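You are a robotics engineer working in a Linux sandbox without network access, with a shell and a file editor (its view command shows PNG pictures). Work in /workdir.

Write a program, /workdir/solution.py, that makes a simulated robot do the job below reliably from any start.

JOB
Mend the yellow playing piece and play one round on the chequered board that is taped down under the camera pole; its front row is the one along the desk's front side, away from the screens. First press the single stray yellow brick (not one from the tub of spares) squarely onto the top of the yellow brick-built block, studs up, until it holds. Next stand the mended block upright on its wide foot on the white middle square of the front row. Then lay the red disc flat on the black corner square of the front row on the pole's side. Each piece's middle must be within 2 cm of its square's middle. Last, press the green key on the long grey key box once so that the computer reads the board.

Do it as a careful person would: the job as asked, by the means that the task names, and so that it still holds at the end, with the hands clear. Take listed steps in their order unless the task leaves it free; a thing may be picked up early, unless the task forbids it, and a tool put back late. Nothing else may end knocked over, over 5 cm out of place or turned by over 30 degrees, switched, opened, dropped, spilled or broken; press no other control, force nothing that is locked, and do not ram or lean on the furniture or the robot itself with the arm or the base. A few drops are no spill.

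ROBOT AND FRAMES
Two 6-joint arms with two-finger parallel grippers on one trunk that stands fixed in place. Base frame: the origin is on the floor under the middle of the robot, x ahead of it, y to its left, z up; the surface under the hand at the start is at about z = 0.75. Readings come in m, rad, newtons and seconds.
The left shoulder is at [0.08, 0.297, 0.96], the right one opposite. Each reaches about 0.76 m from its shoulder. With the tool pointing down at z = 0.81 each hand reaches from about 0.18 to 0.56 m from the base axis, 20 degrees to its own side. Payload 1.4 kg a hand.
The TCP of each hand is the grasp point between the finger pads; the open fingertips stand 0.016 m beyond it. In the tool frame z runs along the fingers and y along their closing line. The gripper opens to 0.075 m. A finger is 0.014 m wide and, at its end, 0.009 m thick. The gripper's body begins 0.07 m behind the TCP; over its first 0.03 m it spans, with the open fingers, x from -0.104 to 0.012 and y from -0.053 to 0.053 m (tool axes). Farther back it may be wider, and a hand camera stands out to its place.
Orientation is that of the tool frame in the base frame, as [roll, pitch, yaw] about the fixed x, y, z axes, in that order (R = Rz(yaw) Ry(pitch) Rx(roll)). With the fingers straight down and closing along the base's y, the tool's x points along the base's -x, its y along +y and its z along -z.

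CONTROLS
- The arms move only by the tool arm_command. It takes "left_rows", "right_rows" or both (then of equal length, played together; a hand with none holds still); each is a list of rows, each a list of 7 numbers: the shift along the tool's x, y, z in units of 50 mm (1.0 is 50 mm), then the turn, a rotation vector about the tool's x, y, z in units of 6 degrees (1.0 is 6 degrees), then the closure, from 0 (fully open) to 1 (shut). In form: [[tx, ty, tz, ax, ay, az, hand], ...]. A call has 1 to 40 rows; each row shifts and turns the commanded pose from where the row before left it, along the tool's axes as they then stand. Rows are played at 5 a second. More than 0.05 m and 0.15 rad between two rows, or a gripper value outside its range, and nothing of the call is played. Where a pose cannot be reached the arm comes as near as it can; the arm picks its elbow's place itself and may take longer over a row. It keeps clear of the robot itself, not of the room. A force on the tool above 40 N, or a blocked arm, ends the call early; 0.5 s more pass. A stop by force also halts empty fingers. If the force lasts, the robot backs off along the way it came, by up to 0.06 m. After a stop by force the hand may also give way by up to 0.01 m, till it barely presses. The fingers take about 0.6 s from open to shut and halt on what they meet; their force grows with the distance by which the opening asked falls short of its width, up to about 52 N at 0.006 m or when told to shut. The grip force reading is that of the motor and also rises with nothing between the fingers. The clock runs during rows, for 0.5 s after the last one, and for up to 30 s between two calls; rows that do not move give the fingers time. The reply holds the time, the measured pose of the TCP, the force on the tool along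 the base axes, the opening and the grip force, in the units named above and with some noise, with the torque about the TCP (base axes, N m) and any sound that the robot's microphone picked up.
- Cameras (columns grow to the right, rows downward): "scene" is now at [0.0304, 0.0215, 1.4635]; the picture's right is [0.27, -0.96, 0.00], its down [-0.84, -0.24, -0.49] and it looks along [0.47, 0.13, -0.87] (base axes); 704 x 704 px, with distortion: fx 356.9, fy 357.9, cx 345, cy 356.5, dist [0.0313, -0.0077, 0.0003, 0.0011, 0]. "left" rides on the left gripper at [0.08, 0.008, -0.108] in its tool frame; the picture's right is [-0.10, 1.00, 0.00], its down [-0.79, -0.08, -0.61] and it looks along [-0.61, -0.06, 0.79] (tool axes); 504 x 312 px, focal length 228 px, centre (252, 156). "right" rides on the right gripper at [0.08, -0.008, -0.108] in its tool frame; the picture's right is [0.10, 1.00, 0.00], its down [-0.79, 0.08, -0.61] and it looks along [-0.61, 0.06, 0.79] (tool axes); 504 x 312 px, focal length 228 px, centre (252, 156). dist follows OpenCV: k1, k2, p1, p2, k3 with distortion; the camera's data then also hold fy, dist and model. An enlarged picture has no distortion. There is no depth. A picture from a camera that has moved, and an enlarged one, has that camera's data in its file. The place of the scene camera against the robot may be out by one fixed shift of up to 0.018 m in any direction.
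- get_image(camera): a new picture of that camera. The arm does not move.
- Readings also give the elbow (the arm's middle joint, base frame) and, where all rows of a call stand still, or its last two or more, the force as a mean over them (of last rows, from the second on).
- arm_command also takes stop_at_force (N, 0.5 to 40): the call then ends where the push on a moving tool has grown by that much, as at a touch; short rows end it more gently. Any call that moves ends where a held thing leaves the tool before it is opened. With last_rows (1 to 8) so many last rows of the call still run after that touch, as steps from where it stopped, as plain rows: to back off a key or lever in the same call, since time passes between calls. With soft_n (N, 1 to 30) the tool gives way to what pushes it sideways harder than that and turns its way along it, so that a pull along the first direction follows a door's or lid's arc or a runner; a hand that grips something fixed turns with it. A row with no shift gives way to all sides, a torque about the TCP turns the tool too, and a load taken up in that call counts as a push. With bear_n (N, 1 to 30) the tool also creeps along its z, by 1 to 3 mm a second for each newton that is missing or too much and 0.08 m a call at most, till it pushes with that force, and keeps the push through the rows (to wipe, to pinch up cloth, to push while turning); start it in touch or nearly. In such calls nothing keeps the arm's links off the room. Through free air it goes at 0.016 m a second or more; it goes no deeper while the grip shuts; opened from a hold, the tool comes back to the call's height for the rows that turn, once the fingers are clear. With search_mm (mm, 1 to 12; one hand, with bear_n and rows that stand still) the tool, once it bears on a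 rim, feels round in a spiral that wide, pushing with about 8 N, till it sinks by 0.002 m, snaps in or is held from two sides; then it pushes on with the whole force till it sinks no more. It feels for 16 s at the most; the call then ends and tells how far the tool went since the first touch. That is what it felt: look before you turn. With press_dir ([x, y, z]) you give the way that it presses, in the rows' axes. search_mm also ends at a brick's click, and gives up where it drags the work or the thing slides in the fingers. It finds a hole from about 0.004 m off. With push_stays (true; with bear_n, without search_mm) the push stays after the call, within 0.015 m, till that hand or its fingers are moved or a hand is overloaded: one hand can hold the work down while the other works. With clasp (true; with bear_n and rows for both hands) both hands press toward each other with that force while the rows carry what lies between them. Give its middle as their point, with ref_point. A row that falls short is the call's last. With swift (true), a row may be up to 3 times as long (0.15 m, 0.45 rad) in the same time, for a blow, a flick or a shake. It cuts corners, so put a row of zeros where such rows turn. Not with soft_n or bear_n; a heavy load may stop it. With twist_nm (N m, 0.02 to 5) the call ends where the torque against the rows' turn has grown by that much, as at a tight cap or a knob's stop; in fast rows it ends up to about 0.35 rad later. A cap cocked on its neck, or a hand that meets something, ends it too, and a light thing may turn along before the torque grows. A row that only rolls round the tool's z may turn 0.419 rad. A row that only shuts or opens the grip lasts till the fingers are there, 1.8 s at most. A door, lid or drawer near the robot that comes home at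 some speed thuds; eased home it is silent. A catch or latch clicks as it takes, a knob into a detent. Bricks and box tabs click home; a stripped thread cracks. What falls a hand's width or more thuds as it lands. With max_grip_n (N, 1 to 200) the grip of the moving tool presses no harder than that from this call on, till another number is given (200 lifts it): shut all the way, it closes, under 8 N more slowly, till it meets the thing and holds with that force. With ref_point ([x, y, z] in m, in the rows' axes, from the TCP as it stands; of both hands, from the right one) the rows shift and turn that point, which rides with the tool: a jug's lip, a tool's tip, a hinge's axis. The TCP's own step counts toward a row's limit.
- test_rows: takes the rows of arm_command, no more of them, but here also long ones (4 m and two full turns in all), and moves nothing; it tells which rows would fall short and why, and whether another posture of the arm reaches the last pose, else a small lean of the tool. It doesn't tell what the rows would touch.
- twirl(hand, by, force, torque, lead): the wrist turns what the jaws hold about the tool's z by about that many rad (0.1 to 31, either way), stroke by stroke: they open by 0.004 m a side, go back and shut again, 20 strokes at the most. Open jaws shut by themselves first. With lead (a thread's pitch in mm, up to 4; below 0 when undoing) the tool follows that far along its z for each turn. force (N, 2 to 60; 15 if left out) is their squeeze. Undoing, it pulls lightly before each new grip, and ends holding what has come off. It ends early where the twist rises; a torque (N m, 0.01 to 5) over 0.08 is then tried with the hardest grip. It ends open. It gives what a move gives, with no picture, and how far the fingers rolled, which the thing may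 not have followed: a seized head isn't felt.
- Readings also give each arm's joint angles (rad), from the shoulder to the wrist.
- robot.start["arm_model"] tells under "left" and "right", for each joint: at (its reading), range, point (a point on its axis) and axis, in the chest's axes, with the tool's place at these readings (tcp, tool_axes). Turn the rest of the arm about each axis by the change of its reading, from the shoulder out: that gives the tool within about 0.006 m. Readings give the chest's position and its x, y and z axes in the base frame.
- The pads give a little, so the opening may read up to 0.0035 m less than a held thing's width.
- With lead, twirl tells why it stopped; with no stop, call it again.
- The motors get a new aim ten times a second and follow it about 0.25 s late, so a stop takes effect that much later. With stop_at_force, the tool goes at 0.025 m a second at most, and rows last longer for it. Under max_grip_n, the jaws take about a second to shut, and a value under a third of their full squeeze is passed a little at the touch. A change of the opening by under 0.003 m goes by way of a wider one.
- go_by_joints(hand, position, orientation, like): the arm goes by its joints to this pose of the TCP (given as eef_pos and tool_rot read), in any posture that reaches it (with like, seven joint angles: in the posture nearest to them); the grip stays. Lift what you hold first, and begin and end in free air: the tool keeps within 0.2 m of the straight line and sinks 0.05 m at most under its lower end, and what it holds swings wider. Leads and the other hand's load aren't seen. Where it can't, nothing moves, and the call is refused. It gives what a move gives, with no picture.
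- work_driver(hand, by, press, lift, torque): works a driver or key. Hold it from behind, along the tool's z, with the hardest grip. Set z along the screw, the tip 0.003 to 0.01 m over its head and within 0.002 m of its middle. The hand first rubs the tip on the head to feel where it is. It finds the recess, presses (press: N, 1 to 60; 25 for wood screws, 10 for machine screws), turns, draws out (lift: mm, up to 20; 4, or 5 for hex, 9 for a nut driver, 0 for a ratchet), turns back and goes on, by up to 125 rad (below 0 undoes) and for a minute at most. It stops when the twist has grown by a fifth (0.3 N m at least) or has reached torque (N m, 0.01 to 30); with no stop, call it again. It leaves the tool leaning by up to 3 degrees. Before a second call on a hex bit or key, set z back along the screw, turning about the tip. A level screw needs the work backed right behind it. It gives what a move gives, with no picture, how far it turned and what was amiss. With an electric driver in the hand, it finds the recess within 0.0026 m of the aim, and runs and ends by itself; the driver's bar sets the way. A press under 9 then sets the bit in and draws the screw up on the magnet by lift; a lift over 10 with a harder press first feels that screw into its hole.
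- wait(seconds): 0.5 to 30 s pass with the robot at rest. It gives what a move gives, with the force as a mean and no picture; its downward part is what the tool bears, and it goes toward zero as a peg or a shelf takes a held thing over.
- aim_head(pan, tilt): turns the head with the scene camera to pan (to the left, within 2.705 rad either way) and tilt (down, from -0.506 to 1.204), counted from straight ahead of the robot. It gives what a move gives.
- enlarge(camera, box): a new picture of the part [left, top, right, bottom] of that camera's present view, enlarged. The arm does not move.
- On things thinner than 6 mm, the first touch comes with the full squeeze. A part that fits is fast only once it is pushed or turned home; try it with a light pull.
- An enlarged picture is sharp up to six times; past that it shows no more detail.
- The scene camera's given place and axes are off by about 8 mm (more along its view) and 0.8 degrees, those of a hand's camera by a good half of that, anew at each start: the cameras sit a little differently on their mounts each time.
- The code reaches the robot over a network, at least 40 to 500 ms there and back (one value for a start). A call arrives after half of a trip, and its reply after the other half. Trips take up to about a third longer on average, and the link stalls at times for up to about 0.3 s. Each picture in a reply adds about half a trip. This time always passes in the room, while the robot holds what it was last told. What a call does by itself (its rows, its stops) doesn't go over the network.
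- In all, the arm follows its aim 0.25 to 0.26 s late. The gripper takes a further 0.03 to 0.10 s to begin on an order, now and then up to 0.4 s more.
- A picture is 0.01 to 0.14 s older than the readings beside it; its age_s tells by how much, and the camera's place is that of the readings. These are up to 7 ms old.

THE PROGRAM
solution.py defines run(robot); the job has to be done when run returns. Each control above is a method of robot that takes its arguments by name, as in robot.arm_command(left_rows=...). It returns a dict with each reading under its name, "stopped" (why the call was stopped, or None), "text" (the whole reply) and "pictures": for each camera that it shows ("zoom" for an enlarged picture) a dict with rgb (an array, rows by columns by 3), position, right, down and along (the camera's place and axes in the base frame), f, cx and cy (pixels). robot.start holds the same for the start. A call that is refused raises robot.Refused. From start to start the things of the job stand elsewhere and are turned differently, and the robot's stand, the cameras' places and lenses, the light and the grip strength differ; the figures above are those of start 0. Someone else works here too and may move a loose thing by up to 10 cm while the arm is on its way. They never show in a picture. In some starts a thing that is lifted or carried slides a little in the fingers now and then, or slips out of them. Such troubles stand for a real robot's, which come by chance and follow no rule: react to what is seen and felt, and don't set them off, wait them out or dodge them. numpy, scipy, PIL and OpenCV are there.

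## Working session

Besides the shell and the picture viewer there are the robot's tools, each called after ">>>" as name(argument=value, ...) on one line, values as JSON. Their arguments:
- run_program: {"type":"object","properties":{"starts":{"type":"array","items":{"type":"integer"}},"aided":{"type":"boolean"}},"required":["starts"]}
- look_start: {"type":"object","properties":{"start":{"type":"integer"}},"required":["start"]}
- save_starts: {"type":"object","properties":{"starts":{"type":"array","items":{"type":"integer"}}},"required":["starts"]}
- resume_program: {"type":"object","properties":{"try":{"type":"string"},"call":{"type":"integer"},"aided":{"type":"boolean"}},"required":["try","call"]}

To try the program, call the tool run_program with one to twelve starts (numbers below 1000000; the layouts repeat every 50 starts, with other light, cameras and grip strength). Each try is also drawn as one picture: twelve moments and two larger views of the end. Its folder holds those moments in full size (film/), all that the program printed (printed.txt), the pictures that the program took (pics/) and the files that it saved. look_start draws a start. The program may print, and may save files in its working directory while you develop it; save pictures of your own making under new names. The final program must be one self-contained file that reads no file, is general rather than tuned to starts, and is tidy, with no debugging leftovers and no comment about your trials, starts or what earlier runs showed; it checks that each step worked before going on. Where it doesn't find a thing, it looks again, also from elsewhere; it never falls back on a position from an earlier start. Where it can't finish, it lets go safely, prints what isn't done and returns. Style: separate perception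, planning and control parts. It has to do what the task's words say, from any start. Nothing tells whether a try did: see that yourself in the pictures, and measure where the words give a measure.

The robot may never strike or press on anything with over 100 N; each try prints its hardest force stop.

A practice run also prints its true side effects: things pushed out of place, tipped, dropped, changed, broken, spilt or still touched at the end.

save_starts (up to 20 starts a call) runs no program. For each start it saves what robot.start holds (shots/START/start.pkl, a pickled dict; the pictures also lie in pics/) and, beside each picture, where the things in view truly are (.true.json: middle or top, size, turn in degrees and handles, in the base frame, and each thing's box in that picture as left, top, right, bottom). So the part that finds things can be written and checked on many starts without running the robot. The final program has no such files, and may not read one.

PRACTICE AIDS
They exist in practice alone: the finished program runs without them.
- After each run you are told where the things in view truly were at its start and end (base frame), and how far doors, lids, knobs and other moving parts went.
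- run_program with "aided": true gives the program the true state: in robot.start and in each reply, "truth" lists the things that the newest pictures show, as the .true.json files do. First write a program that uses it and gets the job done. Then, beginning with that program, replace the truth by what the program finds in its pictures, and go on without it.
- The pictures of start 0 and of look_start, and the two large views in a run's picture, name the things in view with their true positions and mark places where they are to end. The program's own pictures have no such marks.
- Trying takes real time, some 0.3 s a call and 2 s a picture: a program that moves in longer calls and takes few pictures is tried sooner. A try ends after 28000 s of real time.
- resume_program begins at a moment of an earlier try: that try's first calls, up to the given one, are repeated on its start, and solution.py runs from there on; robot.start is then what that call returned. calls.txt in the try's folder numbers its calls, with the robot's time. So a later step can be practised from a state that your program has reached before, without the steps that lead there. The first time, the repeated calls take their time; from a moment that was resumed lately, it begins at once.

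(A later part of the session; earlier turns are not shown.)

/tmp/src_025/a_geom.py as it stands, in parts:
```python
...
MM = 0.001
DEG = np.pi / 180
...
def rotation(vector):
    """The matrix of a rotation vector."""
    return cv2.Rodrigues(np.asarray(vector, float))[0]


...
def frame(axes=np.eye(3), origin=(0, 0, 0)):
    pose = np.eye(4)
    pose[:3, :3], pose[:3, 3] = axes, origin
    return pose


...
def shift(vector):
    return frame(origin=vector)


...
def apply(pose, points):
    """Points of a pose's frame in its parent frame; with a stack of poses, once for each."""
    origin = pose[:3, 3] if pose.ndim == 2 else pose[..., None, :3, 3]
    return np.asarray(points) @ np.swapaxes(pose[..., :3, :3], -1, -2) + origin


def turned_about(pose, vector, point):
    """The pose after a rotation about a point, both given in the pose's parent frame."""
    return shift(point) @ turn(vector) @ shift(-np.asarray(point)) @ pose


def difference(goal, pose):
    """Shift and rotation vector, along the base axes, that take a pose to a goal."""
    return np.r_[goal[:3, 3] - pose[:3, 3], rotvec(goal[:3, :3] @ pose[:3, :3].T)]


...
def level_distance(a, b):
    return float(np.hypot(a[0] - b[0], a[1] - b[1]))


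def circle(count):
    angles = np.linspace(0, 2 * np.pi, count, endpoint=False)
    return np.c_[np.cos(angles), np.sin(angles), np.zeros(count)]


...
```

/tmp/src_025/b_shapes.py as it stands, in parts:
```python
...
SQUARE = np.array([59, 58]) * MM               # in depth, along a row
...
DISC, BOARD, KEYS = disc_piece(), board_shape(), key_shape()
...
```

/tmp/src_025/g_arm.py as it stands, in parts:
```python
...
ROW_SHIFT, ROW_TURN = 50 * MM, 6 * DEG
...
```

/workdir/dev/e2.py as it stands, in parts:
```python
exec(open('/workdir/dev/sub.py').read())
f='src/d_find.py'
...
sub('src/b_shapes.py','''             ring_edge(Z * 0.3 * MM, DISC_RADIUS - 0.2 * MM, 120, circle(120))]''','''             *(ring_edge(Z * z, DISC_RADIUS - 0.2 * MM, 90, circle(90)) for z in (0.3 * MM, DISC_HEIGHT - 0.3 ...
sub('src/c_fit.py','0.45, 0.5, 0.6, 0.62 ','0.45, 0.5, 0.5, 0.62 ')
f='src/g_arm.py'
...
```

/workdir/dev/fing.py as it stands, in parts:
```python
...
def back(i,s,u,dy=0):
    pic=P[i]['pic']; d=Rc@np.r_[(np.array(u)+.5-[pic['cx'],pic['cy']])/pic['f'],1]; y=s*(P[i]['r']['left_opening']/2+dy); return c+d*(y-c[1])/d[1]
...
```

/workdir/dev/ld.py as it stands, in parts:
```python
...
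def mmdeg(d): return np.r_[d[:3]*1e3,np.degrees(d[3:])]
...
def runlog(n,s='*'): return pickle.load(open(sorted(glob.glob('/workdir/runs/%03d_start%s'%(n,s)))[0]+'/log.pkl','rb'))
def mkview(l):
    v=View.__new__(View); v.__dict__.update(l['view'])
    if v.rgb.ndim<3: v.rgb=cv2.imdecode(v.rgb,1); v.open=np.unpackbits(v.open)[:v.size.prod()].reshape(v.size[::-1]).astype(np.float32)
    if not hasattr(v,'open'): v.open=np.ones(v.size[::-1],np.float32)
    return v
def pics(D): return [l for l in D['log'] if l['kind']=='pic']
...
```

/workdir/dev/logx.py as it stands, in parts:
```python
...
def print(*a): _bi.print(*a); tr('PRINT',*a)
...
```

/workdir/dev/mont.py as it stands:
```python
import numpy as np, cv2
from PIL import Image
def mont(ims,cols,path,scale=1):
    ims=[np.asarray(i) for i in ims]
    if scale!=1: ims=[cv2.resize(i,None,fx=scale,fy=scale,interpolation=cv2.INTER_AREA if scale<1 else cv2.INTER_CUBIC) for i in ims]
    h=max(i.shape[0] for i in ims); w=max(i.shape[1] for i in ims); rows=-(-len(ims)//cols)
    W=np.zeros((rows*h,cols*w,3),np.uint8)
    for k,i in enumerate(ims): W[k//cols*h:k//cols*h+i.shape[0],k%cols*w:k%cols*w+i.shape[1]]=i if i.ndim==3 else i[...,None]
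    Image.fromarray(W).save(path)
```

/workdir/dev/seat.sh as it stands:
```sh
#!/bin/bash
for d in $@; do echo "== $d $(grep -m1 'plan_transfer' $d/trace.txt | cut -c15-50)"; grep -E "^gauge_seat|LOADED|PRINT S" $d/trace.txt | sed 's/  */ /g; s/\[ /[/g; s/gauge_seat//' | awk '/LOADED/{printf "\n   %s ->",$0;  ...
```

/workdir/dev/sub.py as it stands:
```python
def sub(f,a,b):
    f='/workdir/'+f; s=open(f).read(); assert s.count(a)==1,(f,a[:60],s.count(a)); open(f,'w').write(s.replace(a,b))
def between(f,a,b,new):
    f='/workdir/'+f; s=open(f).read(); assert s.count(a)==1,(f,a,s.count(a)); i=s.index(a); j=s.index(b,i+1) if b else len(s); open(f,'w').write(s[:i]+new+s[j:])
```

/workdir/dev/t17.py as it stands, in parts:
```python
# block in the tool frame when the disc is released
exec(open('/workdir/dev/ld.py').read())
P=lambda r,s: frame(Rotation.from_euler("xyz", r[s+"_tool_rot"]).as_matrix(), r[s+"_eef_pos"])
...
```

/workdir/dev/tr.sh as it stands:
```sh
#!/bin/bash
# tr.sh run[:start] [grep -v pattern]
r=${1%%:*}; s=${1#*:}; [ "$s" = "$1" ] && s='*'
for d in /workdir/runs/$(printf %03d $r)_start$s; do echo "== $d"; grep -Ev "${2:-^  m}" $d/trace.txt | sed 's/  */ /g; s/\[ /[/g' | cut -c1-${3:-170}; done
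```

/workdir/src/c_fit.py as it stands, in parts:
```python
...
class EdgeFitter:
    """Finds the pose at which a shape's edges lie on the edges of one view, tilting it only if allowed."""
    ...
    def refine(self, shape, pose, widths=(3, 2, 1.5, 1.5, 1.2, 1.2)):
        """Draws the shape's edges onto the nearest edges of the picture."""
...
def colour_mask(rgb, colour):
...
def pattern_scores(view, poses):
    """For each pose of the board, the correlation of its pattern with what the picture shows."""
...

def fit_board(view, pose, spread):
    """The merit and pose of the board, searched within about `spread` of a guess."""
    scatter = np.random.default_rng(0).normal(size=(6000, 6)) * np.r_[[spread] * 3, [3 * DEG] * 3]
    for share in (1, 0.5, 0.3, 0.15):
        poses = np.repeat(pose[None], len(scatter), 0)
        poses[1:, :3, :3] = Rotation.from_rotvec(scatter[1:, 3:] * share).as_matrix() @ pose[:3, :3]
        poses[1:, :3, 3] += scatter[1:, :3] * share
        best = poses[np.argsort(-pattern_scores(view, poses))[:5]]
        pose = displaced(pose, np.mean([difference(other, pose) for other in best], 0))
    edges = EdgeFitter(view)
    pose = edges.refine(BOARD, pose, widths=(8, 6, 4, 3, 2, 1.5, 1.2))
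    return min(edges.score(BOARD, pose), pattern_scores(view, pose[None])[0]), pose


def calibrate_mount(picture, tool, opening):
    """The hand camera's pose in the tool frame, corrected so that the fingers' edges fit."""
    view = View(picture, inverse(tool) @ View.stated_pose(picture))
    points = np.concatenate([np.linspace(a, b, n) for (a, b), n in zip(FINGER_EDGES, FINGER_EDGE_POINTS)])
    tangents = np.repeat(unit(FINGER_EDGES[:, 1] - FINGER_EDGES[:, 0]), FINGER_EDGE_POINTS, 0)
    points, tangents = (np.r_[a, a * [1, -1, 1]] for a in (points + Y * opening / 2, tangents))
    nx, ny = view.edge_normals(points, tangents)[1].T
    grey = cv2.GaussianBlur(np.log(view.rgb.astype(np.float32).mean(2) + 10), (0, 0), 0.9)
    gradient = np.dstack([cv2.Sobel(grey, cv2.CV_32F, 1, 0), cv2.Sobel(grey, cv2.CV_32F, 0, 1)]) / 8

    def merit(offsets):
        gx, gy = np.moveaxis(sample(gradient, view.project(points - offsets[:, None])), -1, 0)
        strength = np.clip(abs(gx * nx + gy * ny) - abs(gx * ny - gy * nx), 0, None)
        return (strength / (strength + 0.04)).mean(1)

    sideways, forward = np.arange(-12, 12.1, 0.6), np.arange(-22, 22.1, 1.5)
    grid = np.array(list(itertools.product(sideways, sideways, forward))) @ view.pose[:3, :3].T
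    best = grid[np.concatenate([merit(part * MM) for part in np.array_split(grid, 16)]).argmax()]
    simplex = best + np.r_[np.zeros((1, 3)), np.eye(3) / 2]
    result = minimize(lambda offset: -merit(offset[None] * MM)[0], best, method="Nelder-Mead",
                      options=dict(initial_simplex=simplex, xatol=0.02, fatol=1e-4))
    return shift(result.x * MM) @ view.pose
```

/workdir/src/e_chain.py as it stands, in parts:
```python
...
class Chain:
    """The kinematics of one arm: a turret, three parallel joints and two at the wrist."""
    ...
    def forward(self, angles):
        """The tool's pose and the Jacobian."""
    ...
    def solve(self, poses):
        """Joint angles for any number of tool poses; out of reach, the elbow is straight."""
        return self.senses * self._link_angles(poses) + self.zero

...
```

View /workdir/dev/m1.png

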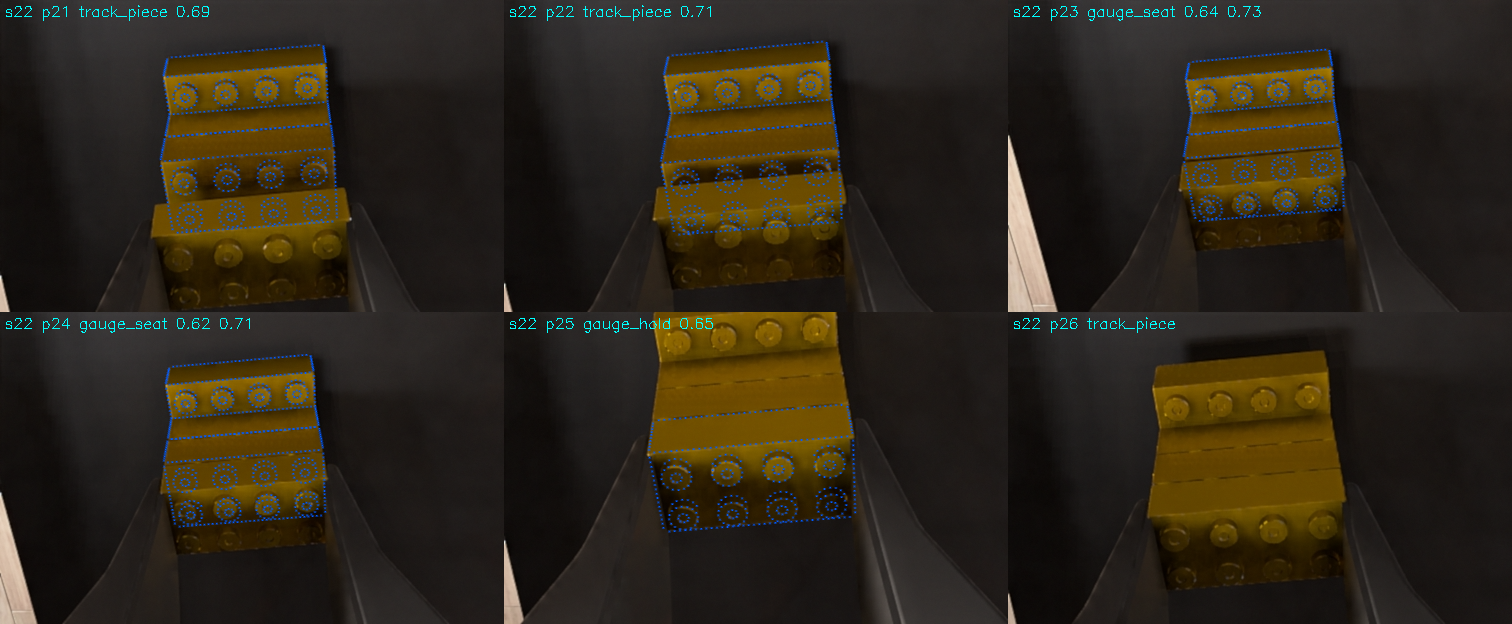

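```bash
cd /workdir; dev/seat.sh runs/029_* | cut -c1-190; dev/tr.sh 29:27 'gauge_hold' 120 | grep -B14 -A8 'pop'
```

```text
== runs/029_start20 brick left m1.16 w32 hold [-0. -5. 9
 [-0.5 0.9 1.3 -0.5 1.3 -0.2] [0.2 -0.2 1.2 0.6 -1.3 0.6]
   LOADED w32 F15.6/1.4 corr [0.1 -0.3 0. 0. 0. -0.1]  -> [1.5 2.2 1.3 -0.3 0.3 -0.2]
 [-0.3 0.6 1.2 -0.7 0.4 -0.5]
   LOADED w32 F17.5/1.8 corr [0.2 -0.5 0. 0. 0. 0. ] SNAP -> [-0.2 1.1 1.3 -1.4 2.2 -1.4]
== runs/029_start21 brick left m1.19 w32 hold [ 0.  0. 9
 [-0.3 -0.2 1.2 1.4 4.1 -2.2] [0.3 0.5 1.3 -0.5 2.3 0.6]
   LOADED w32 F14.8/1.7 corr [0. -0.1 0. 0. 0. 0.6] SNAP -> [0.1 1.3 1.3 1.2 2.2 0.1]
== runs/029_start22 brick left m1.19 w32 hold [ 0. -0. 9
 [0.4 -0.1 1.3 0. -1.3 1.2]
   LOADED w32 F14.4/2.0 corr [-0.2 0. 0. 0. 0. -0.5] SNAP -> [0.7 0.2 1.3 0.4 -2. 1.8]

PRINT Setback: the block is not where it was

PRINT Setback: the brick is not where it was

PRINT Setback: the brick is not where it was

PRINT Setback: the block is not where it was

PRINT Setback: the block is not where it was

PRINT Setback: the block is not where it was

PRINT Setback: the brick is not where it was

PRINT Setback: the brick is not where it was

PRINT Setback: the brick is not where it was

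PRINT Setback: the brick is not where it was

PRINT Setback: the block is not where it was

PRINT Setback: the brick is not where it was

PRINT Setback: the block is not where it was

PRINT Setback: the block is not where it was

PRINT Setback: the block is not where it was
== runs/029_start25 brick left m1.19 w32 hold [-0. -0. 9
 [0. -0.5 1.2 -0.4 -1. 0.4]
   LOADED w32 F14.2/1.5 corr [-0. 0.2 0. 0. 0. -0.2] SNAP -> [-0. 0.1 1.3 0.3 -1. 0.3]
== runs/029_start26 brick left m1.16 w16 hold [ -0.   5.
 [-0.3 0.2 1.3 1. 0.7 -0.2]
   LOADED w16 F14.5/0.8 corr [0.1 -0.1 0. 0. 0. 0.1] SNAP -> [1. -0.1 1.3 -0.3 -0.7 -0.2]

PRINT Setback: the fingers missed the disc
== runs/029_start27 brick left m0.86 w32 hold [-0.  -9.9
 [-0.5 -0. 1.2 3.3 1.6 -1.4]
   LOADED w32 F14.0/0.6 corr [0.2 0. 0. 0. 0. 0.6]  -> [0. 0.5 1.2 3.1 -0. -0.2]
 [0.2 -0. 1.2 2.5 -3.1 1.7] [0.3 0.5 1.2 2.4 -2.3 0.9]
   LOADED w32 F17.1/1.7 corr [-0. -0.2 0. 0. 0. -0.5]  -> [0.2 1.9 1.3 -0.1 0.4 -0.2]
 [-0.1 0. 1.2 3.2 -2.5 0.5]
   LOADED w32 F20.1/1.8 corr [0. -0.2 0. 0. 0. -0.7] SNAP -> [0.1 0.3 1.2 2.8 -3. 0.9]
== runs/029_start28 brick left m1.18 w16 hold [ -0.   0.
 [-0.6 0.5 1.2 -1.8 -0.1 0.2]
   LOADED w16 F14.3/1.4 corr [0.2 -0.2 0. 0. 0. -0.1] SNAP -> [0.8 -0.1 1.2 -1.7 -2.9 0.1]
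== runs/029_start29 brick left m1.20 w32 hold [-0.  0. 9
 [0.2 -0.2 1.2 0.4 1. -0.4]
   LOADED w32 F14.4/2.1 corr [-0.1 0.1 0. 0. 0. 0.2] SNAP -> [-0.3 0.4 1.3 0.5 2. -0.7]
== runs/029_start31 brick left m1.19 w16 hold [  -0.   -
 [0.7 0.3 1.2 0.6 1. 2.5]
PRINT Setback: the brick does not sit on the studs
 [-0.4 0.1 1.3 0.7 1.3 -0.8]
   LOADED w32 F14.8/1.4 corr [0.2 -0.1 0. 0. 0. 0.3] SNAP -> [-0.2 0.7 1.3 3.5 1.5 -1.5]
== runs/029_start32 brick left m1.11 w32 hold [-0.  19.6
 [0.1 0.4 1.2 0.1 0.6 -0.1]
   LOADED w32 F16.3/1.8 corr [-0. -0.2 0. 0. 0. 0.1]  -> [1.6 1.9 1.2 -2. 1.2 -1.8]
 [0. -0.4 1.2 -2.2 0.9 -0.9]
   LOADED w32 F17.6/2.5 corr [-0.1 -0. 0. 0. 0. 0.4]  -> [1.2 2. 1.3 0.8 -1. 0.1]
 [-0. -0.1 1.2 -1.2 0.3 1.5]
   LOADED w32 F18.5/2.1 corr [-0. 0. 0. 0. 0. -0.2] SNAP -> [0.2 1.4 1.3 2.9 -1.2 1.7]

PRINT Setback: the hand camera does not see the board

PRINT Setback: the mended block is not where it was
== runs/029_start33 brick left m0.69 w16 hold [  -0.   -

PRINT Setback: the brick is not where it was

PRINT Setback: the brick is not where it was
 [-0.3 0. 1.2 2. -1.2 -0.4]
   LOADED w16 F15.2/1.9 corr [0.1 -0. 0. 0. 0. 0.2] SNAP -> [-0.7 -0.1 1.2 0.8 1.9 -0.7]
== runs/029_start51 brick left m1.19 w16 hold [ -0.   0.
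 [0.2 -0.1 1.2 -0.3 -1.6 -0.1]
   LOADED w16 F13.3/1.1 corr [-0.1 0. 0. 0. 0. 0. ] SNAP -> [0.6 0. 1.3 0.6 -2.1 -0.1]

PRINT Setback: the right arm cannot go there
 p32 gauge_seat edges BRICK 0.70 [230.2 211.2 772.9 1. 0.2 104.6]
 p32 gauge_seat e235 o0.94 up1.0 BLOCK 0.78 [230.4 211.8 746. 1.4 0.4 104.9]
gauge_seat [0.2 1.9 1.3 -0.1 0.4 -0.2]
 m74 l press_home<mend t111 [228.6 210. 794.8] F4.5 op30.6 
 m75 l rise<press_home t114 [224.8 210.6 811.5] F-2.9 op30.6 
 p34 track_piece e228 o0.93 up1.0 BLOCK 0.77 [224.5 211.8 747.9 1. 0.3 104.6]
 m78 l run_in<seat_brick t117 [226.3 210.2 801.2] F2.1 op30.6 
 m79 l run_in<seat_brick t120 [225.6 211.3 799.7] F1.8 op30.6 
 p35 track_piece e224 o0.91 up1.0 BLOCK 0.79 [224.2 211.4 747.8 1. 0.4 104.5]
 m81 l sink<seat_brick t122 [226.5 210.7 796.3] F3.8 op30.6 
 p36 gauge_seat edges BRICK 0.73 [224.9 211.3 777.2 3.1 3.1 104.8]
 p36 gauge_seat e234 o0.93 up1.0 BLOCK 0.78 [225.3 212.1 746.9 1.4 -0.7 104.3]
gauge_seat [-0.1 0. 1.2 3.2 -2.5 0.5]
 m83 l press<press t125 [228.1 211. 792.9] F16.0 op30.6 
 m84 l press<press t126 [228.5 211.1 793.2] F20.1 op30.6 pop, snap 
LOADED w32 F20.1/1.8 corr [0. -0.2 0. 0. 0. -0.7] SNAP
 p37 gauge_seat edges BRICK 0.71 [227. 211.9 774. 3.8 2.6 104.8]
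 p37 gauge_seat e227 o0.93 up1.0 BLOCK 0.77 [227.4 212.6 744.9 1.6 -0.9 103.9]
gauge_seat [0.1 0.3 1.2 2.8 -3. 0.9]
 m86 l press_home<mend t129 [226.5 210.2 795.4] F2.7 op30.6 
 m87 l rise<press_home t131 [223. 210.9 811.4] F-2.7 op30.6 
 p39 track_piece e219 o0.94 up1.0 BLOCK 0.74 [220.2 212.5 763. 2. 1.9 104. ]
 m90 l run_in<set_down t135 [225.5 210.6 802.1] F1.1 op30.6 
```

```bash
cd /workdir; dev/tr.sh 29:51 'gauge_hold|NONE' 190 | grep -B8 -A4 'PRINT Setb'; dev/tr.sh 29:26 'gauge_hold|NONE' 150 | grep -B14 -A4 'PRINT Setb'; dev/tr.sh 29:32 'zzz' 150 | grep -B5 -A1 'PRINT Setb';  dev/tr.sh 29:33 'zzz' 150 | grep -B7 -A1 'PRINT Setb'
```

```text
 m112 l travel<park t197 [265.2 380.9 967.4] F0.8 op24.3 
 p44 find_pieces e151 o0.79 up1.0 MENDED 0.63 [477. 167.5 745.4 -0. -0. 76. ]
 p47 find_pieces e78 o0.94 up1.0 DISC 0.91 [217.5 -56.1 757.9 -0. -0. 0. ]
find_pieces mended block [472.3 165.8 753. 0. 0. 76. ]; disc [219.6 -56.7 750. -0. 0. 0. ]
plan_transfer disc left m0.50 w49 hold [0. 40.5 140.8] goal [476. 98.9 753. 0. 0. -164.3]
plan_transfer disc right m0.62 w49 hold [-0. -28.6 49.1] goal [319.9 107.9 750. -0. 0. 0. ]
plan_transfer disc left m1.11 w49 hold [-0. 19.6 90. ] goal [476. 98.9 753. 0. 0. 30.7]
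 m120 r travel<sight t218 [205.9 -154.7 851.8] F0.2 op62.9 (row 19: the arm would meet the robot's body; short by 0.012 m and 0.035 rad)
PRINT Setback: the right arm cannot go there
 m121 r travel<park t224 [259.7 -377.8 964.6] F-2.4 op62.9 
 p49 find_pieces e151 o0.79 up1.0 MENDED 0.63 [476.7 167.4 745.9 -0. -0. 76. ]
 p52 find_pieces e79 o0.94 up1.0 DISC 0.91 [217.7 -56.2 757.5 -0. -0. -0. ]
find_pieces mended block [472.3 165.7 753. -0. 0. 76. ]; disc [219.6 -56.7 750. -0. -0. -0. ]
 p43 find_pieces e83 o0.96 up1.0 DISC 0.89 [325.9 -165.5 757.5 -0. -0. -0. ]
find_pieces mended block [574.7 163.8 753. 0. 0. 76.4]; disc [329. -167.3 750. -0. 0. -0. ]
plan_transfer disc left m0.91 w49 hold [-0. 40.5 79.3] goal [573.7 95.4 753. -0. 0. 105.7]
 m107 l travel<sight t179 [325.5 -156.1 825.8] F1.2 op63.3 
 p45 sight_piece e83 o0.96 up1.0 DISC 0.87 [321.5 -166.4 762.7 -2.7 2. -2.7]
 m110 l sight<pick_up t181 [316.9 -156. 827.3] F-2.0 op63.3 
 m111 l run_in<straddle t182 [322.8 -159. 805.3] F2.0 op63.3 
 m112 l run_in<straddle t185 [323.9 -157.5 788.3] F2.3 op63.3 
 m113 l run_in<straddle t187 [320.8 -155. 786.3] F2.1 op63.3 
 p46 track_piece e63 o0.90 up1.0 DISC 0.79 [322.6 -164.8 761.6 -2.7 2.3 -4.4]
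 m115 l sink<straddle t189 [320.2 -155.1 775. ] F3.5 op63.3 
 p47 track_piece e54 o0.83 up1.0 DISC 0.80 [323.2 -165.9 760.9 -2.5 2.2 0.7]
 m117 l sink<straddle t191 [320.2 -155.2 775. ] F4.2 op63.3 
 m118 l set_opening<pick_up t196 [319.7 -156.6 775. ] F2.6 op0.0 
PRINT Setback: the fingers missed the disc
 m119 l rise<recover t198 [319.6 -154.4 831.3] F-3.3 op0.0 
 m120 l travel<park t205 [263.2 379.5 969.6] F1.2 op0.0 
 p49 find_pieces e174 o0.84 up1.0 MENDED 0.64 [582.1 166. 743.5 -0. -0. 76.3]
 p51 find_pieces e87 o0.93 up1.0 DISC 0.90 [332.8 -202.4 758.6 -0. -0. -0.1]
gauge_hold [-19.7 -0.1 -24.1 -0. 43.4 90. ]
 m121 l travel<carry_over t218 [648.4 12.3 824.8] F0.6 op31.2 
 p49 gauge_hold edges MENDED 0.76 [652. 10. 794.2 -0.2 0. 57.9]
gauge_hold [-20.5 -0.1 -23.2 -0. 43.5 90. ]
 p50 place board BOARD 0.08 [662.7 -56.2 767.5 -0.4 -2.1 -46. ]
PRINT Setback: the hand camera does not see the board
 m124 l rise<give_up t222 [643.5 13.1 833.3] F-2.8 op31.2 
--
find_pieces mended block [382.7 228.4 750. -0. -0. 149.3]; disc [479.4 18.5 750. 0. 0. -0.1]
plan_transfer mended block left m0.67 w16 hold [0. 43.9 180. ] goal [654.5 12.9 753. -0. 0. 149.2]
plan_transfer mended block left m1.05 w16 hold [-0. -0. 180.] goal [331.2 54.1 750. -0. 0. 59.3]
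plan_transfer mended block left m0.68 w16 hold [-0. 43.9 180. ] goal [654.5 12.9 753. -0. 0. 149.2]
 m150 l travel<sight t282 [381.6 230.9 827.4] F3.0 op30.2 
PRINT Setback: the mended block is not where it was
 m152 l rise<recover t284 [376.5 231.7 887.8] F-3.7 op30.2 
plan_transfer block left m0.53 w16 hold [-0. -9.9 -180. ] goal [344.9 110.6 750. 0. -0. -138.3]
plan_transfer brick left m0.63 w32 hold [-0. 0. 90.] goal [344.9 110.6 750. -0. -0. 131.7]
plan_transfer brick left m1.17 w16 hold [-0. -0. -180.] goal [344.9 110.6 778.8 0. -0. -138.3]
plan_transfer brick left m1.17 w16 hold [-0. -0. -180.] goal [262.8 187. 778.8 -0. -0. 131.7]
 m22 l travel<sight t48 [264.9 188. 856.9] F2.1 op46.0 
 p12 sight_piece BRICK NONE ['0.68']
 p13 sight_piece BRICK NONE ['0.47']
PRINT Setback: the brick is not where it was
 m26 l travel<park t57 [258.6 379.2 965.9] F-2.2 op46.0 
--
plan_transfer block left m0.53 w16 hold [-0. -9.9 -180. ] goal [344.9 110.6 750. 0. -0. -138.3]
plan_transfer brick left m0.63 w16 hold [-0. -0. -180.] goal [344.9 110.6 750. 0. -0. -138.3]
plan_transfer brick left m1.17 w16 hold [-0. -0. -180.] goal [344.9 110.6 778.8 0. -0. -138.3]
plan_transfer brick left m1.17 w16 hold [-0. -0. -180.] goal [262.7 186.9 778.8 -0. -0. 131.7]
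 m34 l travel<sight t80 [264.1 187. 855.9] F1.8 op30.2 
 p20 sight_piece BRICK NONE ['0.54', '0.43']
 p21 sight_piece BRICK NONE ['0.50']
PRINT Setback: the brick is not where it was
 m38 l travel<park t88 [259.5 379.7 966.7] F-2.8 op30.2 
```

```bash
cd /workdir; for d in runs/02[679]_*; do echo -n "${d:5} "; grep -E 'press<press t.* op(1|2|3)[0-9]|LOADED' $d/trace.txt | awk '/LOADED/{split($3,a,"/"); printf "(%s -%s) | ",$2,a[2]; next} {for(i=1;i<=NF;i++) if($i ~ /^F/||$i ~ /snap|pop/) printf "%s ",$i}'; echo; done
```

```text
026_start10 F13.4 snap (w32 -1.6) | 
026_start12 F14.1 snap (w16 -0.9) | 
026_start14 F15.1 snap (w16 -2.1) | 
026_start15 F15.3 snap (w16 -1.7) | 
026_start19 F15.6 snap (w32 -1.6) | 
026_start24 F14.4 (w32 -0.8) | F15.8 (w32 -1.8) | F16.0 (w32 -1.5) | F16.7 (w32 -1.9) | F18.4 snap (w32 -1.9) | 
026_start27 F14.9 snap (w32 -1.9) | 
026_start30 F15.3 snap (w32 -1.7) | 
026_start34 
026_start38 F13.9 snap (w32 -1.3) | 
026_start8 F14.8 snap (w16 -0.8) | 
026_start9 F15.4 snap (w16 -2.0) | 
027_start16 F14.5 snap (w32 -1.4) | 
027_start17 F14.4 snap (w16 -1.4) | 
027_start18 F14.8 snap (w32 -1.2) | 
027_start19 F13.9 snap (w32 -1.4) | 
027_start27 F14.4 snap (w32 -2.1) | 
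027_start34 F15.1 snap (w32 -1.7) | 
027_start51 F14.3 snap (w16 -1.2) | 
027_start52 F14.0 snap (w32 -0.8) | 
027_start57 F14.8 snap (w16 -2.4) | 
027_start63 F13.4 F16.3 (w16 -1.9) | F15.8 snap (w16 -1.2) | 
029_start20 F14.3 F15.6 (w32 -1.4) | F17.5 snap (w32 -1.8) | 
029_start21 F14.8 snap (w32 -1.7) | 
029_start22 F14.4 snap (w32 -2.0) | 
029_start25 F14.2 snap (w32 -1.5) | 
029_start26 F14.5 snap (w16 -0.8) | 
029_start27 F12.2 F14.0 (w32 -0.6) | F15.1 F17.1 (w32 -1.7) | F16.0 F20.1 pop, snap (w32 -1.8) | 
029_start28 F14.3 snap (w16 -1.4) | 
029_start29 F14.4 snap (w32 -2.1) | 
029_start31 F14.8 snap (w32 -1.4) | 
029_start32 F13.9 F16.3 (w32 -1.8) | F17.6 (w32 -2.5) | F18.5 snap (w32 -2.1) | 
029_start33 F15.2 snap (w16 -1.9) | 
029_start51 F13.3 snap (w16 -1.1) | 
```

```bash
cd /workdir; dev/tr.sh 29:33 zzz 150 | sed -n '4,22p'; python3 dev/w.py 29:33+29:26+29:32 x 4 1.0 2>/dev/null; python3 - <<'E'
exec(open('/workdir/dev/ld.py').read())
ims=[]
for s,ks in((33,(7,8)),(26,(45,46,47)),(32,(49,50))):
    P=pics(runlog(29,s))
    for k in ks:
        l=P[k]; v=mkview(l); im=v.rgb.copy()
        for f in l['fits'][:3]:
            for u in f[3]: cv2.circle(im,tuple(np.round(np.clip(u,-999,999)*16).astype(int)),6,(0,90,255),-1,cv2.LINE_AA,4)
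        if im.shape[0]>312: im=cv2.resize(im[134:570,:704],(504,312))
        ims.append(im)
P=pics(runlog(29,32)); k=[l['i'] for l in P if l['tag']=='sight_piece' and not l['fits'] and l['time']>280 and l['time']<284][0]; print(k); v=mkview(P[k]); ims.append(v.rgb); ims.append(np.repeat((colour_mask(v.rgb,'yellow')*(v.open>0))[...,None]*255,3,2).astype(np.uint8))
mont(ims,3,'/workdir/dev/m1.png',1)
E
```

```text
 m1 l travel<park t6 [261.4 379.3 969.2] F1.4 op74.9 
 m2 r travel<park t11 [264. -380.2 969.1] F1.1 op74.8 
 p1 find_taped_board board BOARD 0.92 [593.2 160. 729.6 -0.4 0.8 0.9]
is_taped True
 p3 find_green_key edges KEYS 0.47 [738.8 -339.1 801.4 4.8 -2.5 89.7]
 p4 find_green_key edges KEYS 0.85 [560.6 -142.4 777.9 -0.8 1.6 -89.7]
facing_front [594. 164.7 753. -0. 0. 0.9]
find_pole [-0. -146. -0.]
 p7 find_pieces e135 o0.89 up1.0 BRICK 0.75 [327.1 229.1 743.3 0. -0. 90.9]
 p7 find_pieces BLOCK NONE ['0.37', '0.29', '0.47', '0.26']
 p7 find_pieces MENDED NONE ['0.33', '0.28', '0.37', '0.31']
 p8 find_pieces BRICK NONE ['0.61', '0.51', '0.46', '0.65']
 p8 find_pieces e164 o0.95 up1.0 BLOCK 0.65 [267.3 190.6 745.8 0. -0. 131.4]
 p8 find_pieces e167 o0.84 up1.0 MENDED 0.63 [266.9 190.3 737.4 -0. -0. 131.7]
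 p9 find_pieces DISC NONE []
 p10 find_pieces e81 o0.94 up1.0 DISC 0.89 [259.9 -38.7 758.3 0. -0. -0. ]
find_pieces mended block [262.8 187. 750. -0. -0. 131.7]; brick [324.4 227.1 750. -0. 0. 90.9]; disc [262.5 -39.2 750. -0. -0. -0. ]
plan_transfer brick left m0.69 w16 hold [-0. -0. -180.] goal [262.8 187. 778.8 -0. -0. 131.7]
plan_transfer block left m0.53 w16 hold [-0. -9.9 -180. ] goal [344.9 110.6 750. 0. -0. -138.3]
54
```

View /workdir/dev/m1.png

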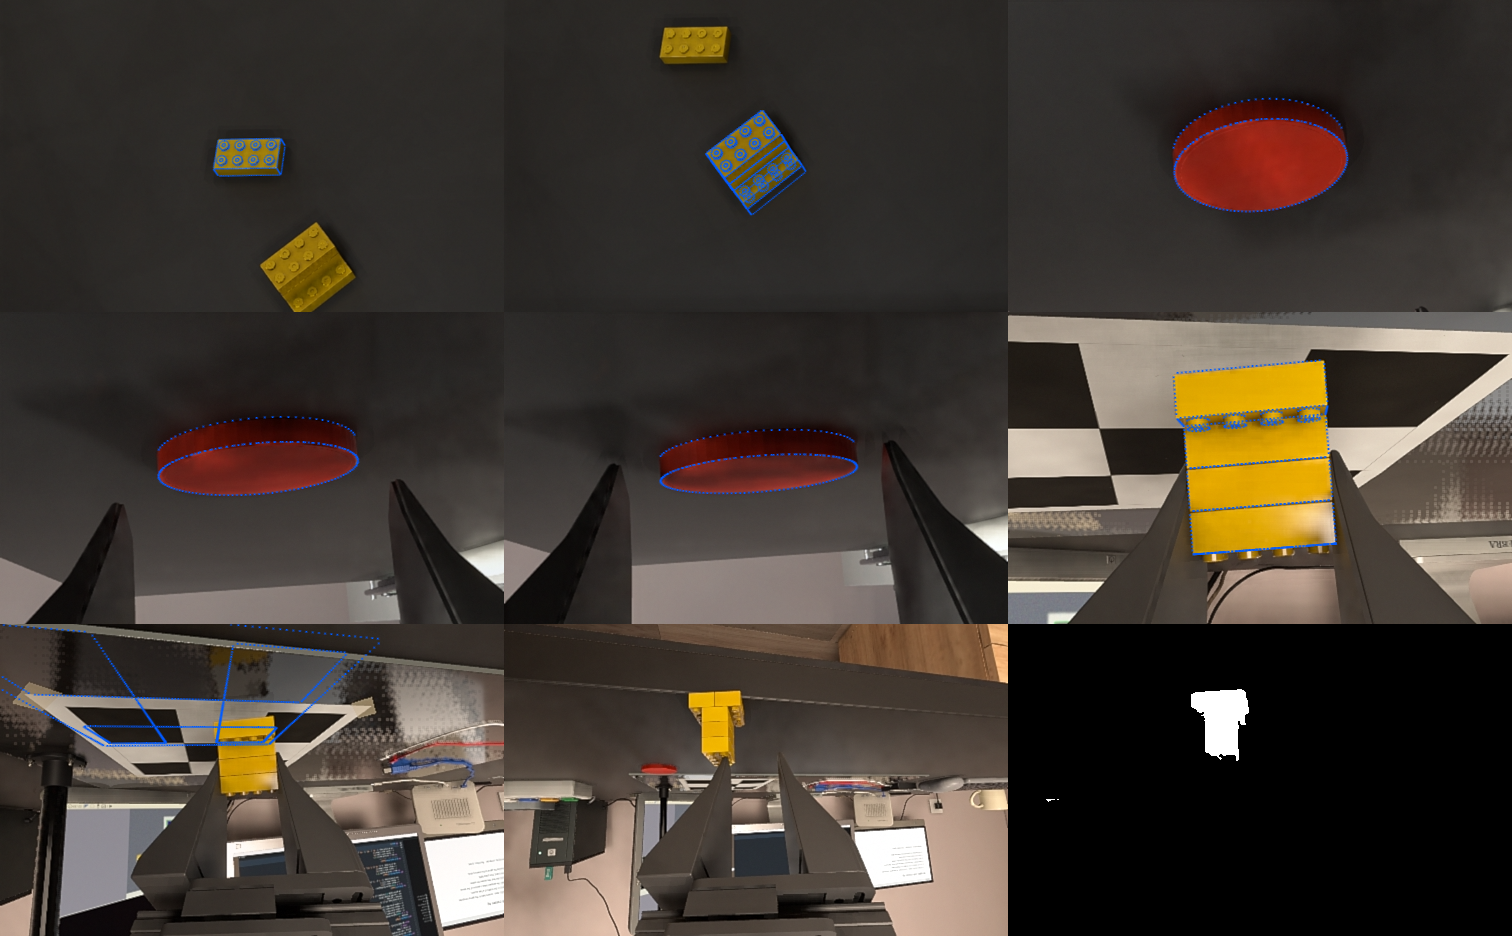

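```bash
cd /workdir; cat > dev/t18.py <<'E'
# joint-space view of the run-ins of seat_brick
exec(open('/workdir/dev/ld.py').read())
n,s,t0,t1=map(int,sys.argv[1:5]); D=runlog(n,s); side='left'; c=Chain(D['start'],side)
P=lambda r: frame(Rotation.from_euler("xyz", r[side+"_tool_rot"]).as_matrix(), r[side+"_eef_pos"])
cmd=P(D['start']); np.set_printoptions(precision=1)
for l in D['log']:
    if l['kind']=='move' and side+'_rows' in l['args']:
        Q=[]
        for row in l['args'][side+'_rows']: cmd=cmd@frame(rotation(np.array(row[3:6])*ROW_TURN),np.array(row[:3])*ROW_SHIFT); Q.append(c.solve(cmd))
        r=l['r']
        if t0<=r['time']<=t1:
            q=c.solve(P(r)); J=c.forward(q)[1]
            print('t%.0f'%r['time'],len(Q),'lag mrad',((Q[-1]-q)*1e3).round().astype(int),'approach',((Q[-1]-Q[0])*1e3).round().astype(int),'q',(q*1e3).round().astype(int),'rates',np.linalg.solve(J,np.r_[-Z,0,0,0]))
E
dev/tr.sh 29:31 'gauge_hold' 100 | sed -n '/run_in<approach/,/PRINT/p' | head -42; python3 dev/t18.py 29 31 55 125
```

```text
 m40 l run_in<approach t69 [297.7 82. 821. ] F1.7 op14.4 
 m41 l run_in<approach t71 [293.1 88.7 811.1] F1.1 op14.4 
 m42 l run_in<approach t74 [296.5 84.4 814.4] F1.7 op14.4 
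 p20 track_piece e234 o0.89 up1.0 BLOCK 0.71 [291.3 84.5 752.5 -0.1 4.6 166.2]
 m45 l run_in<seat_brick t78 [294.8 84.9 804.3] F1.3 op14.4 
 p21 track_piece e225 o0.87 up1.0 BLOCK 0.71 [292.7 84.2 751.4 -0.5 4.1 166.2]
 m47 l run_in<seat_brick t81 [297.2 83.5 804.5] F1.7 op14.4 
 m48 l run_in<seat_brick t84 [295.5 84.8 803.3] F1.3 op14.4 
 p22 track_piece e231 o0.86 up1.0 BLOCK 0.72 [292.7 84.4 750.7 -0.5 5.7 166.1]
 m50 l run_in<seat_brick t87 [299.1 85.3 803.1] F1.5 op14.4 
 m51 l run_in<seat_brick t89 [298.2 84.9 803.3] F1.3 op14.4 
 p23 track_piece e230 o0.88 up1.0 BLOCK 0.71 [294.1 84.5 751.7 0.4 4.3 163. ]
 m53 l sink<seat_brick t92 [298. 84.7 801.2] F3.5 op14.4 
 p24 gauge_seat edges BRICK 0.58 [297.1 83.9 780.4 -1.1 5.2 165.6]
 p24 gauge_seat e200 o0.89 up1.0 BLOCK 0.70 [294.1 84.2 751.6 -0.2 6.1 163. ]
gauge_seat [0.7 0.3 1.2 0.6 1. 2.5]
 m55 l rise<seat_brick t95 [295.1 87.4 808.2] F-2.8 op14.4 
 p26 track_piece e192 o0.89 up1.0 BLOCK 0.70 [290. 87.8 752. 0.4 5.6 162.8]
 m58 l run_in<seat_brick t99 [295.4 87.2 805.1] F2.1 op14.4 
 p27 track_piece e249 o0.87 up1.0 BLOCK 0.74 [290.1 87.6 751.9 -0.8 4.6 162.6]
 m60 l run_in<seat_brick t102 [293.2 89.7 802.9] F1.1 op14.4 
 m61 l run_in<seat_brick t105 [294.5 88.3 804.3] F1.8 op14.4 
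 p28 track_piece e249 o0.87 up1.0 BLOCK 0.74 [290. 89.3 751.1 -0.5 5.8 162.3]
 m63 l run_in<seat_brick t108 [294.7 89.8 802.4] F1.5 op14.4 
 m64 l run_in<seat_brick t110 [295.6 89.5 804.1] F1.2 op14.4 
 p29 track_piece e245 o0.87 up1.0 BLOCK 0.73 [290.3 90.1 751.5 -1.2 6.1 163.2]
 m66 l run_in<seat_brick t114 [295.2 93. 802.3] F1.4 op14.4 
 m67 l run_in<seat_brick t116 [297.1 91.4 804.5] F1.3 op14.4 
 m68 l run_in<seat_brick t118 [297.1 91.1 804. ] F1.3 op14.4 
 p30 track_piece e246 o0.87 up1.0 BLOCK 0.73 [290. 90. 752. 0.1 4.5 163.5]
 m70 l run_in<seat_brick t121 [291.4 91.4 802.3] F1.0 op14.4 
 m71 l run_in<seat_brick t124 [295.8 88.8 805.3] F1.4 op14.4 
 m72 l run_in<seat_brick t126 [294.6 89.1 805.5] F1.4 op14.4 
 p31 track_piece e235 o0.88 up1.0 BLOCK 0.71 [287.9 91. 751.7 -0.2 4.4 163. ]
 m74 l run_in<seat_brick t129 [290.5 92.2 802.1] F0.8 op14.4 
 m75 l run_in<seat_brick t132 [292.2 91.1 804.1] F1.5 op14.4 
 p32 track_piece e248 o0.88 up1.0 BLOCK 0.74 [286.8 91.8 751.1 -1.1 4.6 162.8]
 m77 l run_in<seat_brick t135 [292.9 92.6 804. ] F2.2 op14.4 
 m78 l run_in<seat_brick t137 [290.7 94.8 802.8] F1.6 op14.4 
 m79 l run_in<seat_brick t140 [291.6 92.8 803.2] F1.8 op14.4 
 p33 track_piece e232 o0.87 up1.0 BLOCK 0.73 [286.6 91.6 751.3 0.1 4.3 163. ]
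PRINT Setback: the brick does not sit on the studs
t56 7 lag mrad [  2 -16  -7   6   1   0] approach [  0 -81 -40 115  -3  -5] q [  321   501  1960   783  1536 -1242] rates [-0.   2.3  1.2 -3.5  0.  -0. ]
t65 34 lag mrad [ 3  2  0 -1  4  6] approach [ 369   59 -184   55   27 1693] q [ 688  543 1769  845 1559  445] rates [-0.   1.8  1.6 -3.4  0.  -0. ]
t69 4 lag mrad [-4 16  2  6 -5 -2] approach [-17  19   1  22 -22 -20] q [ 662  566 1770  881 1523  415] rates [ 0.   1.9  1.4 -3.3 -0.   0. ]
t71 8 lag mrad [ 2 12 -6  4  0  5] approach [ 12  32  28 -37  14  16] q [ 650  592 1784  877 1510  399] rates [-0.   2.   1.3 -3.3  0.  -0. ]
t74 8 lag mrad [ 4 12  0  3  4  1] approach [ 12  32  29 -36  14  16] q [ 653  587 1772  877 1510  410] rates [-0.   2.   1.3 -3.3  0.  -0. ]
t78 8 lag mrad [ 3  7  2 -2  4  2] approach [ 12  33  27 -36  14  16] q [ 659  578 1826  805 1520  417] rates [ 0.   2.1  1.2 -3.3 -0.   0. ]
t81 8 lag mrad [ 2 10  3  2  6  7] approach [ 12  32  29 -36  14  16] q [ 658  567 1838  781 1519  412] rates [ 0.   2.1  1.2 -3.3  0.   0. ]
t84 8 lag mrad [ 2 11 -2  5  7  8] approach [ 12  32  28 -36  14  16] q [ 658  566 1845  778 1519  413] rates [-0.   2.1  1.2 -3.3  0.  -0. ]
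t87 8 lag mrad [3 9 3 3 3 6] approach [ 12  31  29 -36  14  16] q [ 646  593 1808  811 1509  404] rates [-0.   2.1  1.2 -3.3  0.  -0. ]
t89 8 lag mrad [ 2 11  2  3  1  2] approach [ 12  31  29 -37  14  16] q [ 648  591 1810  810 1508  407] rates [-0.   2.1  1.2 -3.3 -0.  -0. ]
t92 5 lag mrad [  1  18   7 -10   2   2] approach [  0   9   4 -13   0   0] q [ 648  597 1812  804 1508  408] rates [-0.   2.1  1.1 -3.3  0.  -0. ]
t95 7 lag mrad [  2 -16  -6   3   1   0] approach [ -1 -36 -19  43  -1  -2] q [ 647  586 1802  844 1507  408] rates [ 0.   2.1  1.2 -3.3  0.   0. ]
t99 8 lag mrad [ 3 11  5 -1  7  4] approach [ 12  33  27 -36  14  16] q [ 658  587 1810  822 1513  345] rates [-0.   2.1  1.2 -3.3  0.  -0. ]
t102 8 lag mrad [ 1 11 -3  5  1  3] approach [ 12  32  28 -37  14  16] q [ 658  560 1859  776 1516  340] rates [ 0.   2.2  1.2 -3.4  0.   0. ]
t105 8 lag mrad [ 2 11  2  2  3  4] approach [ 12  32  28 -37  14  16] q [ 657  561 1850  781 1512  339] rates [ 0.   2.1  1.2 -3.4  0.  -0. ]
t108 8 lag mrad [-1  8  0  3  1  2] approach [ 12  32  29 -37  14  16] q [ 651  583 1830  803 1506  328] rates [ 0.   2.1  1.2 -3.3  0.  -0. ]
t110 8 lag mrad [ 1  9  5 -2  6  7] approach [ 12  31  29 -37  14  16] q [ 648  581 1825  808 1501  321] rates [ 0.   2.1  1.2 -3.3 -0.   0. ]
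t114 8 lag mrad [ 2  9 -3  4  3  8] approach [ 12  32  29 -37  14  16] q [ 635  577 1842  796 1493  327] rates [-0.   2.2  1.2 -3.3  0.  -0. ]
t116 8 lag mrad [ 5 11  1  2  6  6] approach [ 12  31  29 -37  14  16] q [ 634  574 1835  799 1489  330] rates [-0.   2.1  1.2 -3.3  0.  -0. ]
t118 8 lag mrad [ 4 10  4  1  3  6] approach [ 12  32  29 -37  14  16] q [ 636  577 1832  800 1493  330] rates [ 0.   2.1  1.2 -3.3  0.  -0. ]
t121 8 lag mrad [ 3  5 -1 -1  7  5] approach [ 12  33  28 -36  14  16] q [ 659  569 1852  793 1523  357] rates [-0.   2.2  1.2 -3.3  0.  -0. ]
t124 8 lag mrad [3 9 4 2 4 6] approach [ 12  32  28 -36  14  16] q [ 659  561 1845  788 1527  355] rates [ 0.   2.1  1.2 -3.4  0.   0. ]
```

```bash
cd /workdir; cat > dev/t19.py <<'E'
exec(open('/workdir/dev/ld.py').read())
C=[]
for d in sorted(glob.glob('runs/02[679]_*')):
    P=pics(pickle.load(open(d+'/log.pkl','rb')))
    for l in P:
        if l['tag']=='place' and l['calls'] and l['calls'][0][2][1]>0.01:
            g=l['calls'][0][2][0]; s,T=l['fits'][0][:2]; C.append((d[5:],l['i'],l,g,s,T))
pickle.dump(C,open('/tmp/boards.pkl','wb'))
E=[];F=[]
for n,i,l,g,s,T in C:
    eye=l['view']['origin']; e=mmdeg(difference(T,g)); back=turned_about(T,-difference(T,g)[3:],eye); f=(back[:3,3]-g[:3,3])*1e3
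    if s>0.5: E.append(e); F.append(f)
    if s<0.8 or np.linalg.norm(e[:3])>24: print(n,i,'%.2f'%s,e,f,'eye h %.0f'%((eye[2]-T[2,3])*1e3))
E=np.array(E);F=np.array(F); print(len(E),'rms',np.sqrt((E**2).mean(0)),'max',abs(E).max(0),'about the eye rms',np.sqrt((F**2).mean(0)),abs(F).max(0))
E
python3 dev/t19.py
```

```text
026_start12 54 0.90 [ 1.4 25.5 12.   2.7 -0.7 -1.6] [-5.5 22.3  2.1] eye h 128
026_start15 37 0.93 [-15.7  18.1  -9.5   1.8   6.   -1. ] [ 0.5 16.1  8.3] eye h 161
026_start15 49 0.79 [-8.2 13.2 10.   2.9  0.1 -3.4] [-16.8  18.3   2.7] eye h 87
026_start27 60 0.74 [13.3 10.8  1.2 -1.5 -0.4 -0.2] [12.  15.   1.1] eye h 164
026_start27 73 0.77 [13.6 11.   1.3 -1.6 -0.5 -0.2] [12.1 15.6  1.2] eye h 161
026_start38 50 0.75 [-3.9 15.7 10.7  1.7 -0.9 -0.5] [-6.3 14.7  3.4] eye h 74
027_start18 64 0.73 [ 7.  -1.3 -3.3 -1.6  0.8  0.8] [ 9.1 -2.3  1.8] eye h 72
027_start19 64 0.76 [ 1.  14.3 16.6  2.4 -2.2  0.8] [-0.5  8.4  4.3] eye h 79
027_start52 49 0.92 [-19.9  27.1  -5.8  -0.3   4.7   5.3] [-12.5  14.8   5.5] eye h 145
027_start52 62 0.91 [-24.4  27.9  -9.5  -0.5   5.9   4.5] [-15.5  21.2   0.3] eye h 114
029_start25 48 0.83 [ 3.6  4.3 32.7  2.  -6.5  1.5] [ 1.5 -1.5  9.7] eye h 46
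029_start29 35 0.92 [-0.3 24.8 -3.1 -0.4  1.8  5.1] [ 2.5 24.7 -2.8] eye h 185
029_start32 50 0.08 [-35.  -20.4  14.5  -0.4  -2.1  -0.2] [-36.9 -19.4   9.1] eye h 65
029_start32 64 0.86 [ 11.3 -31.8  39.4  -4.4  -5.9  -1. ] [  8.3 -24.8  10.2] eye h 39
029_start32 76 0.86 [  7.7 -23.9 -12.8   0.9   3.7   0.2] [ 13.7 -26.3   1.8] eye h 102
65 rms [ 9.2 12.1  8.7  1.8  2.4  2. ] max [24.4 31.8 39.4  5.2  6.5  5.3] about the eye rms [ 8.7 11.7  3.1] [20.3 26.3 10.2]
```

```bash
cd /workdir; cp -r src /tmp/src_029; python3 - <<'E'
exec(open('dev/sub.py').read())
between('src/c_fit.py','def fit_board(view','    edges = EdgeFitter(view)\n    pose = edges.refine(BOARD','''def fit_board(view, pose, spread):
    """The merit and pose of the board, searched within about `spread` of a guess, as if the camera were askew."""
    scatter = np.random.default_rng(0).normal(size=(8000, 6)) * [spread, spread, spread / 3, *[2.5 * DEG] * 3]
    scatter[0] = 0
    for share in (1, 0.6, 0.4, 0.25, 0.12):
        turns = Rotation.from_rotvec(scatter[:, 3:] * share).as_matrix()
        poses = np.repeat(pose[None], len(scatter), 0)
        poses[:, :3, :3] = turns @ pose[:3, :3]
        poses[:, :3, 3] = view.origin + turns @ (pose[:3, 3] - view.origin) + scatter[:, :3] * share
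        pose = poses[pattern_scores(view, poses).argmax()]
''')
E
cat > dev/t20.py <<'E'
exec(open('/workdir/dev/ld.py').read())
C=pickle.load(open('/tmp/boards.pkl','rb')); new=fit_board
s=open('/tmp/src_029/c_fit.py').read(); exec(s[s.index('def fit_board'):s.index('def calibrate_mount')]); old=fit_board
def one(k):
    n,i,l,g,s,T=C[k]; v=mkview(l); r=np.random.default_rng(k); out=[]
    if s<0.5:
        s,T=new(v,g,15*MM); print(n,i,s,mmdeg(difference(T,g)))
    for j in range(4):
        e=r.normal(size=6)*[.014,.014,.004,2.8*DEG,2.8*DEG,2.8*DEG]; G=g if j==0 else shift(e[:3])@turned_about(T,e[3:],v.origin)
        o=[]
        for f in (old,new):
            m,B=f(v,G,15*MM); d=level_distance(apply(B,-X*SQUARE[0]),apply(T,-X*SQUARE[0])); o.append(0 if m<.5 else 1 if d<4*MM else 2)
        out.append(o)
        if o[1]!=1: print(n,i,j,o,'%.2f %.0f'%(m,d*1e3),mmdeg(e))
    return out
from multiprocessing import Pool
t=time.time()
with Pool(2) as p: R=np.concatenate(p.map(one,range(len(C)),1))
print([np.bincount(R[:,k],minlength=3) for k in (0,1)],time.time()-t)
E
OMP_NUM_THREADS=1 python3 dev/t20.py
```

```text
026_start38 50 1 [1, 0] 0.31 35 [-5.   8.   6.4  7.9 -2.6  3. ]
029_start32 64 0 [1, 0] 0.37 63 [-14.7  -5.1   3.2  -3.5  -3.6   3. ]
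029_start32 50 0.33514482 [56.  11.9  2.2 -2.6 -4.6 -1.9]
029_start32 50 0 [0, 0] 0.34 0 [-14.1  22.4   7.7  -0.   -2.6  -1.7]
029_start32 50 1 [0, 0] 0.33 0 [ -1.3 -15.3   8.7   0.7   2.8   1.5]
029_start32 50 2 [0, 0] 0.31 7 [15.4  0.6 -2.8  3.7 -1.5 -2.4]
029_start32 50 3 [0, 0] 0.31 6 [ 15.  -13.4  -4.4   4.4   1.5  -1.2]
[array([  4, 260,   0]), array([  6, 258,   0])] 286.9060685634613
```

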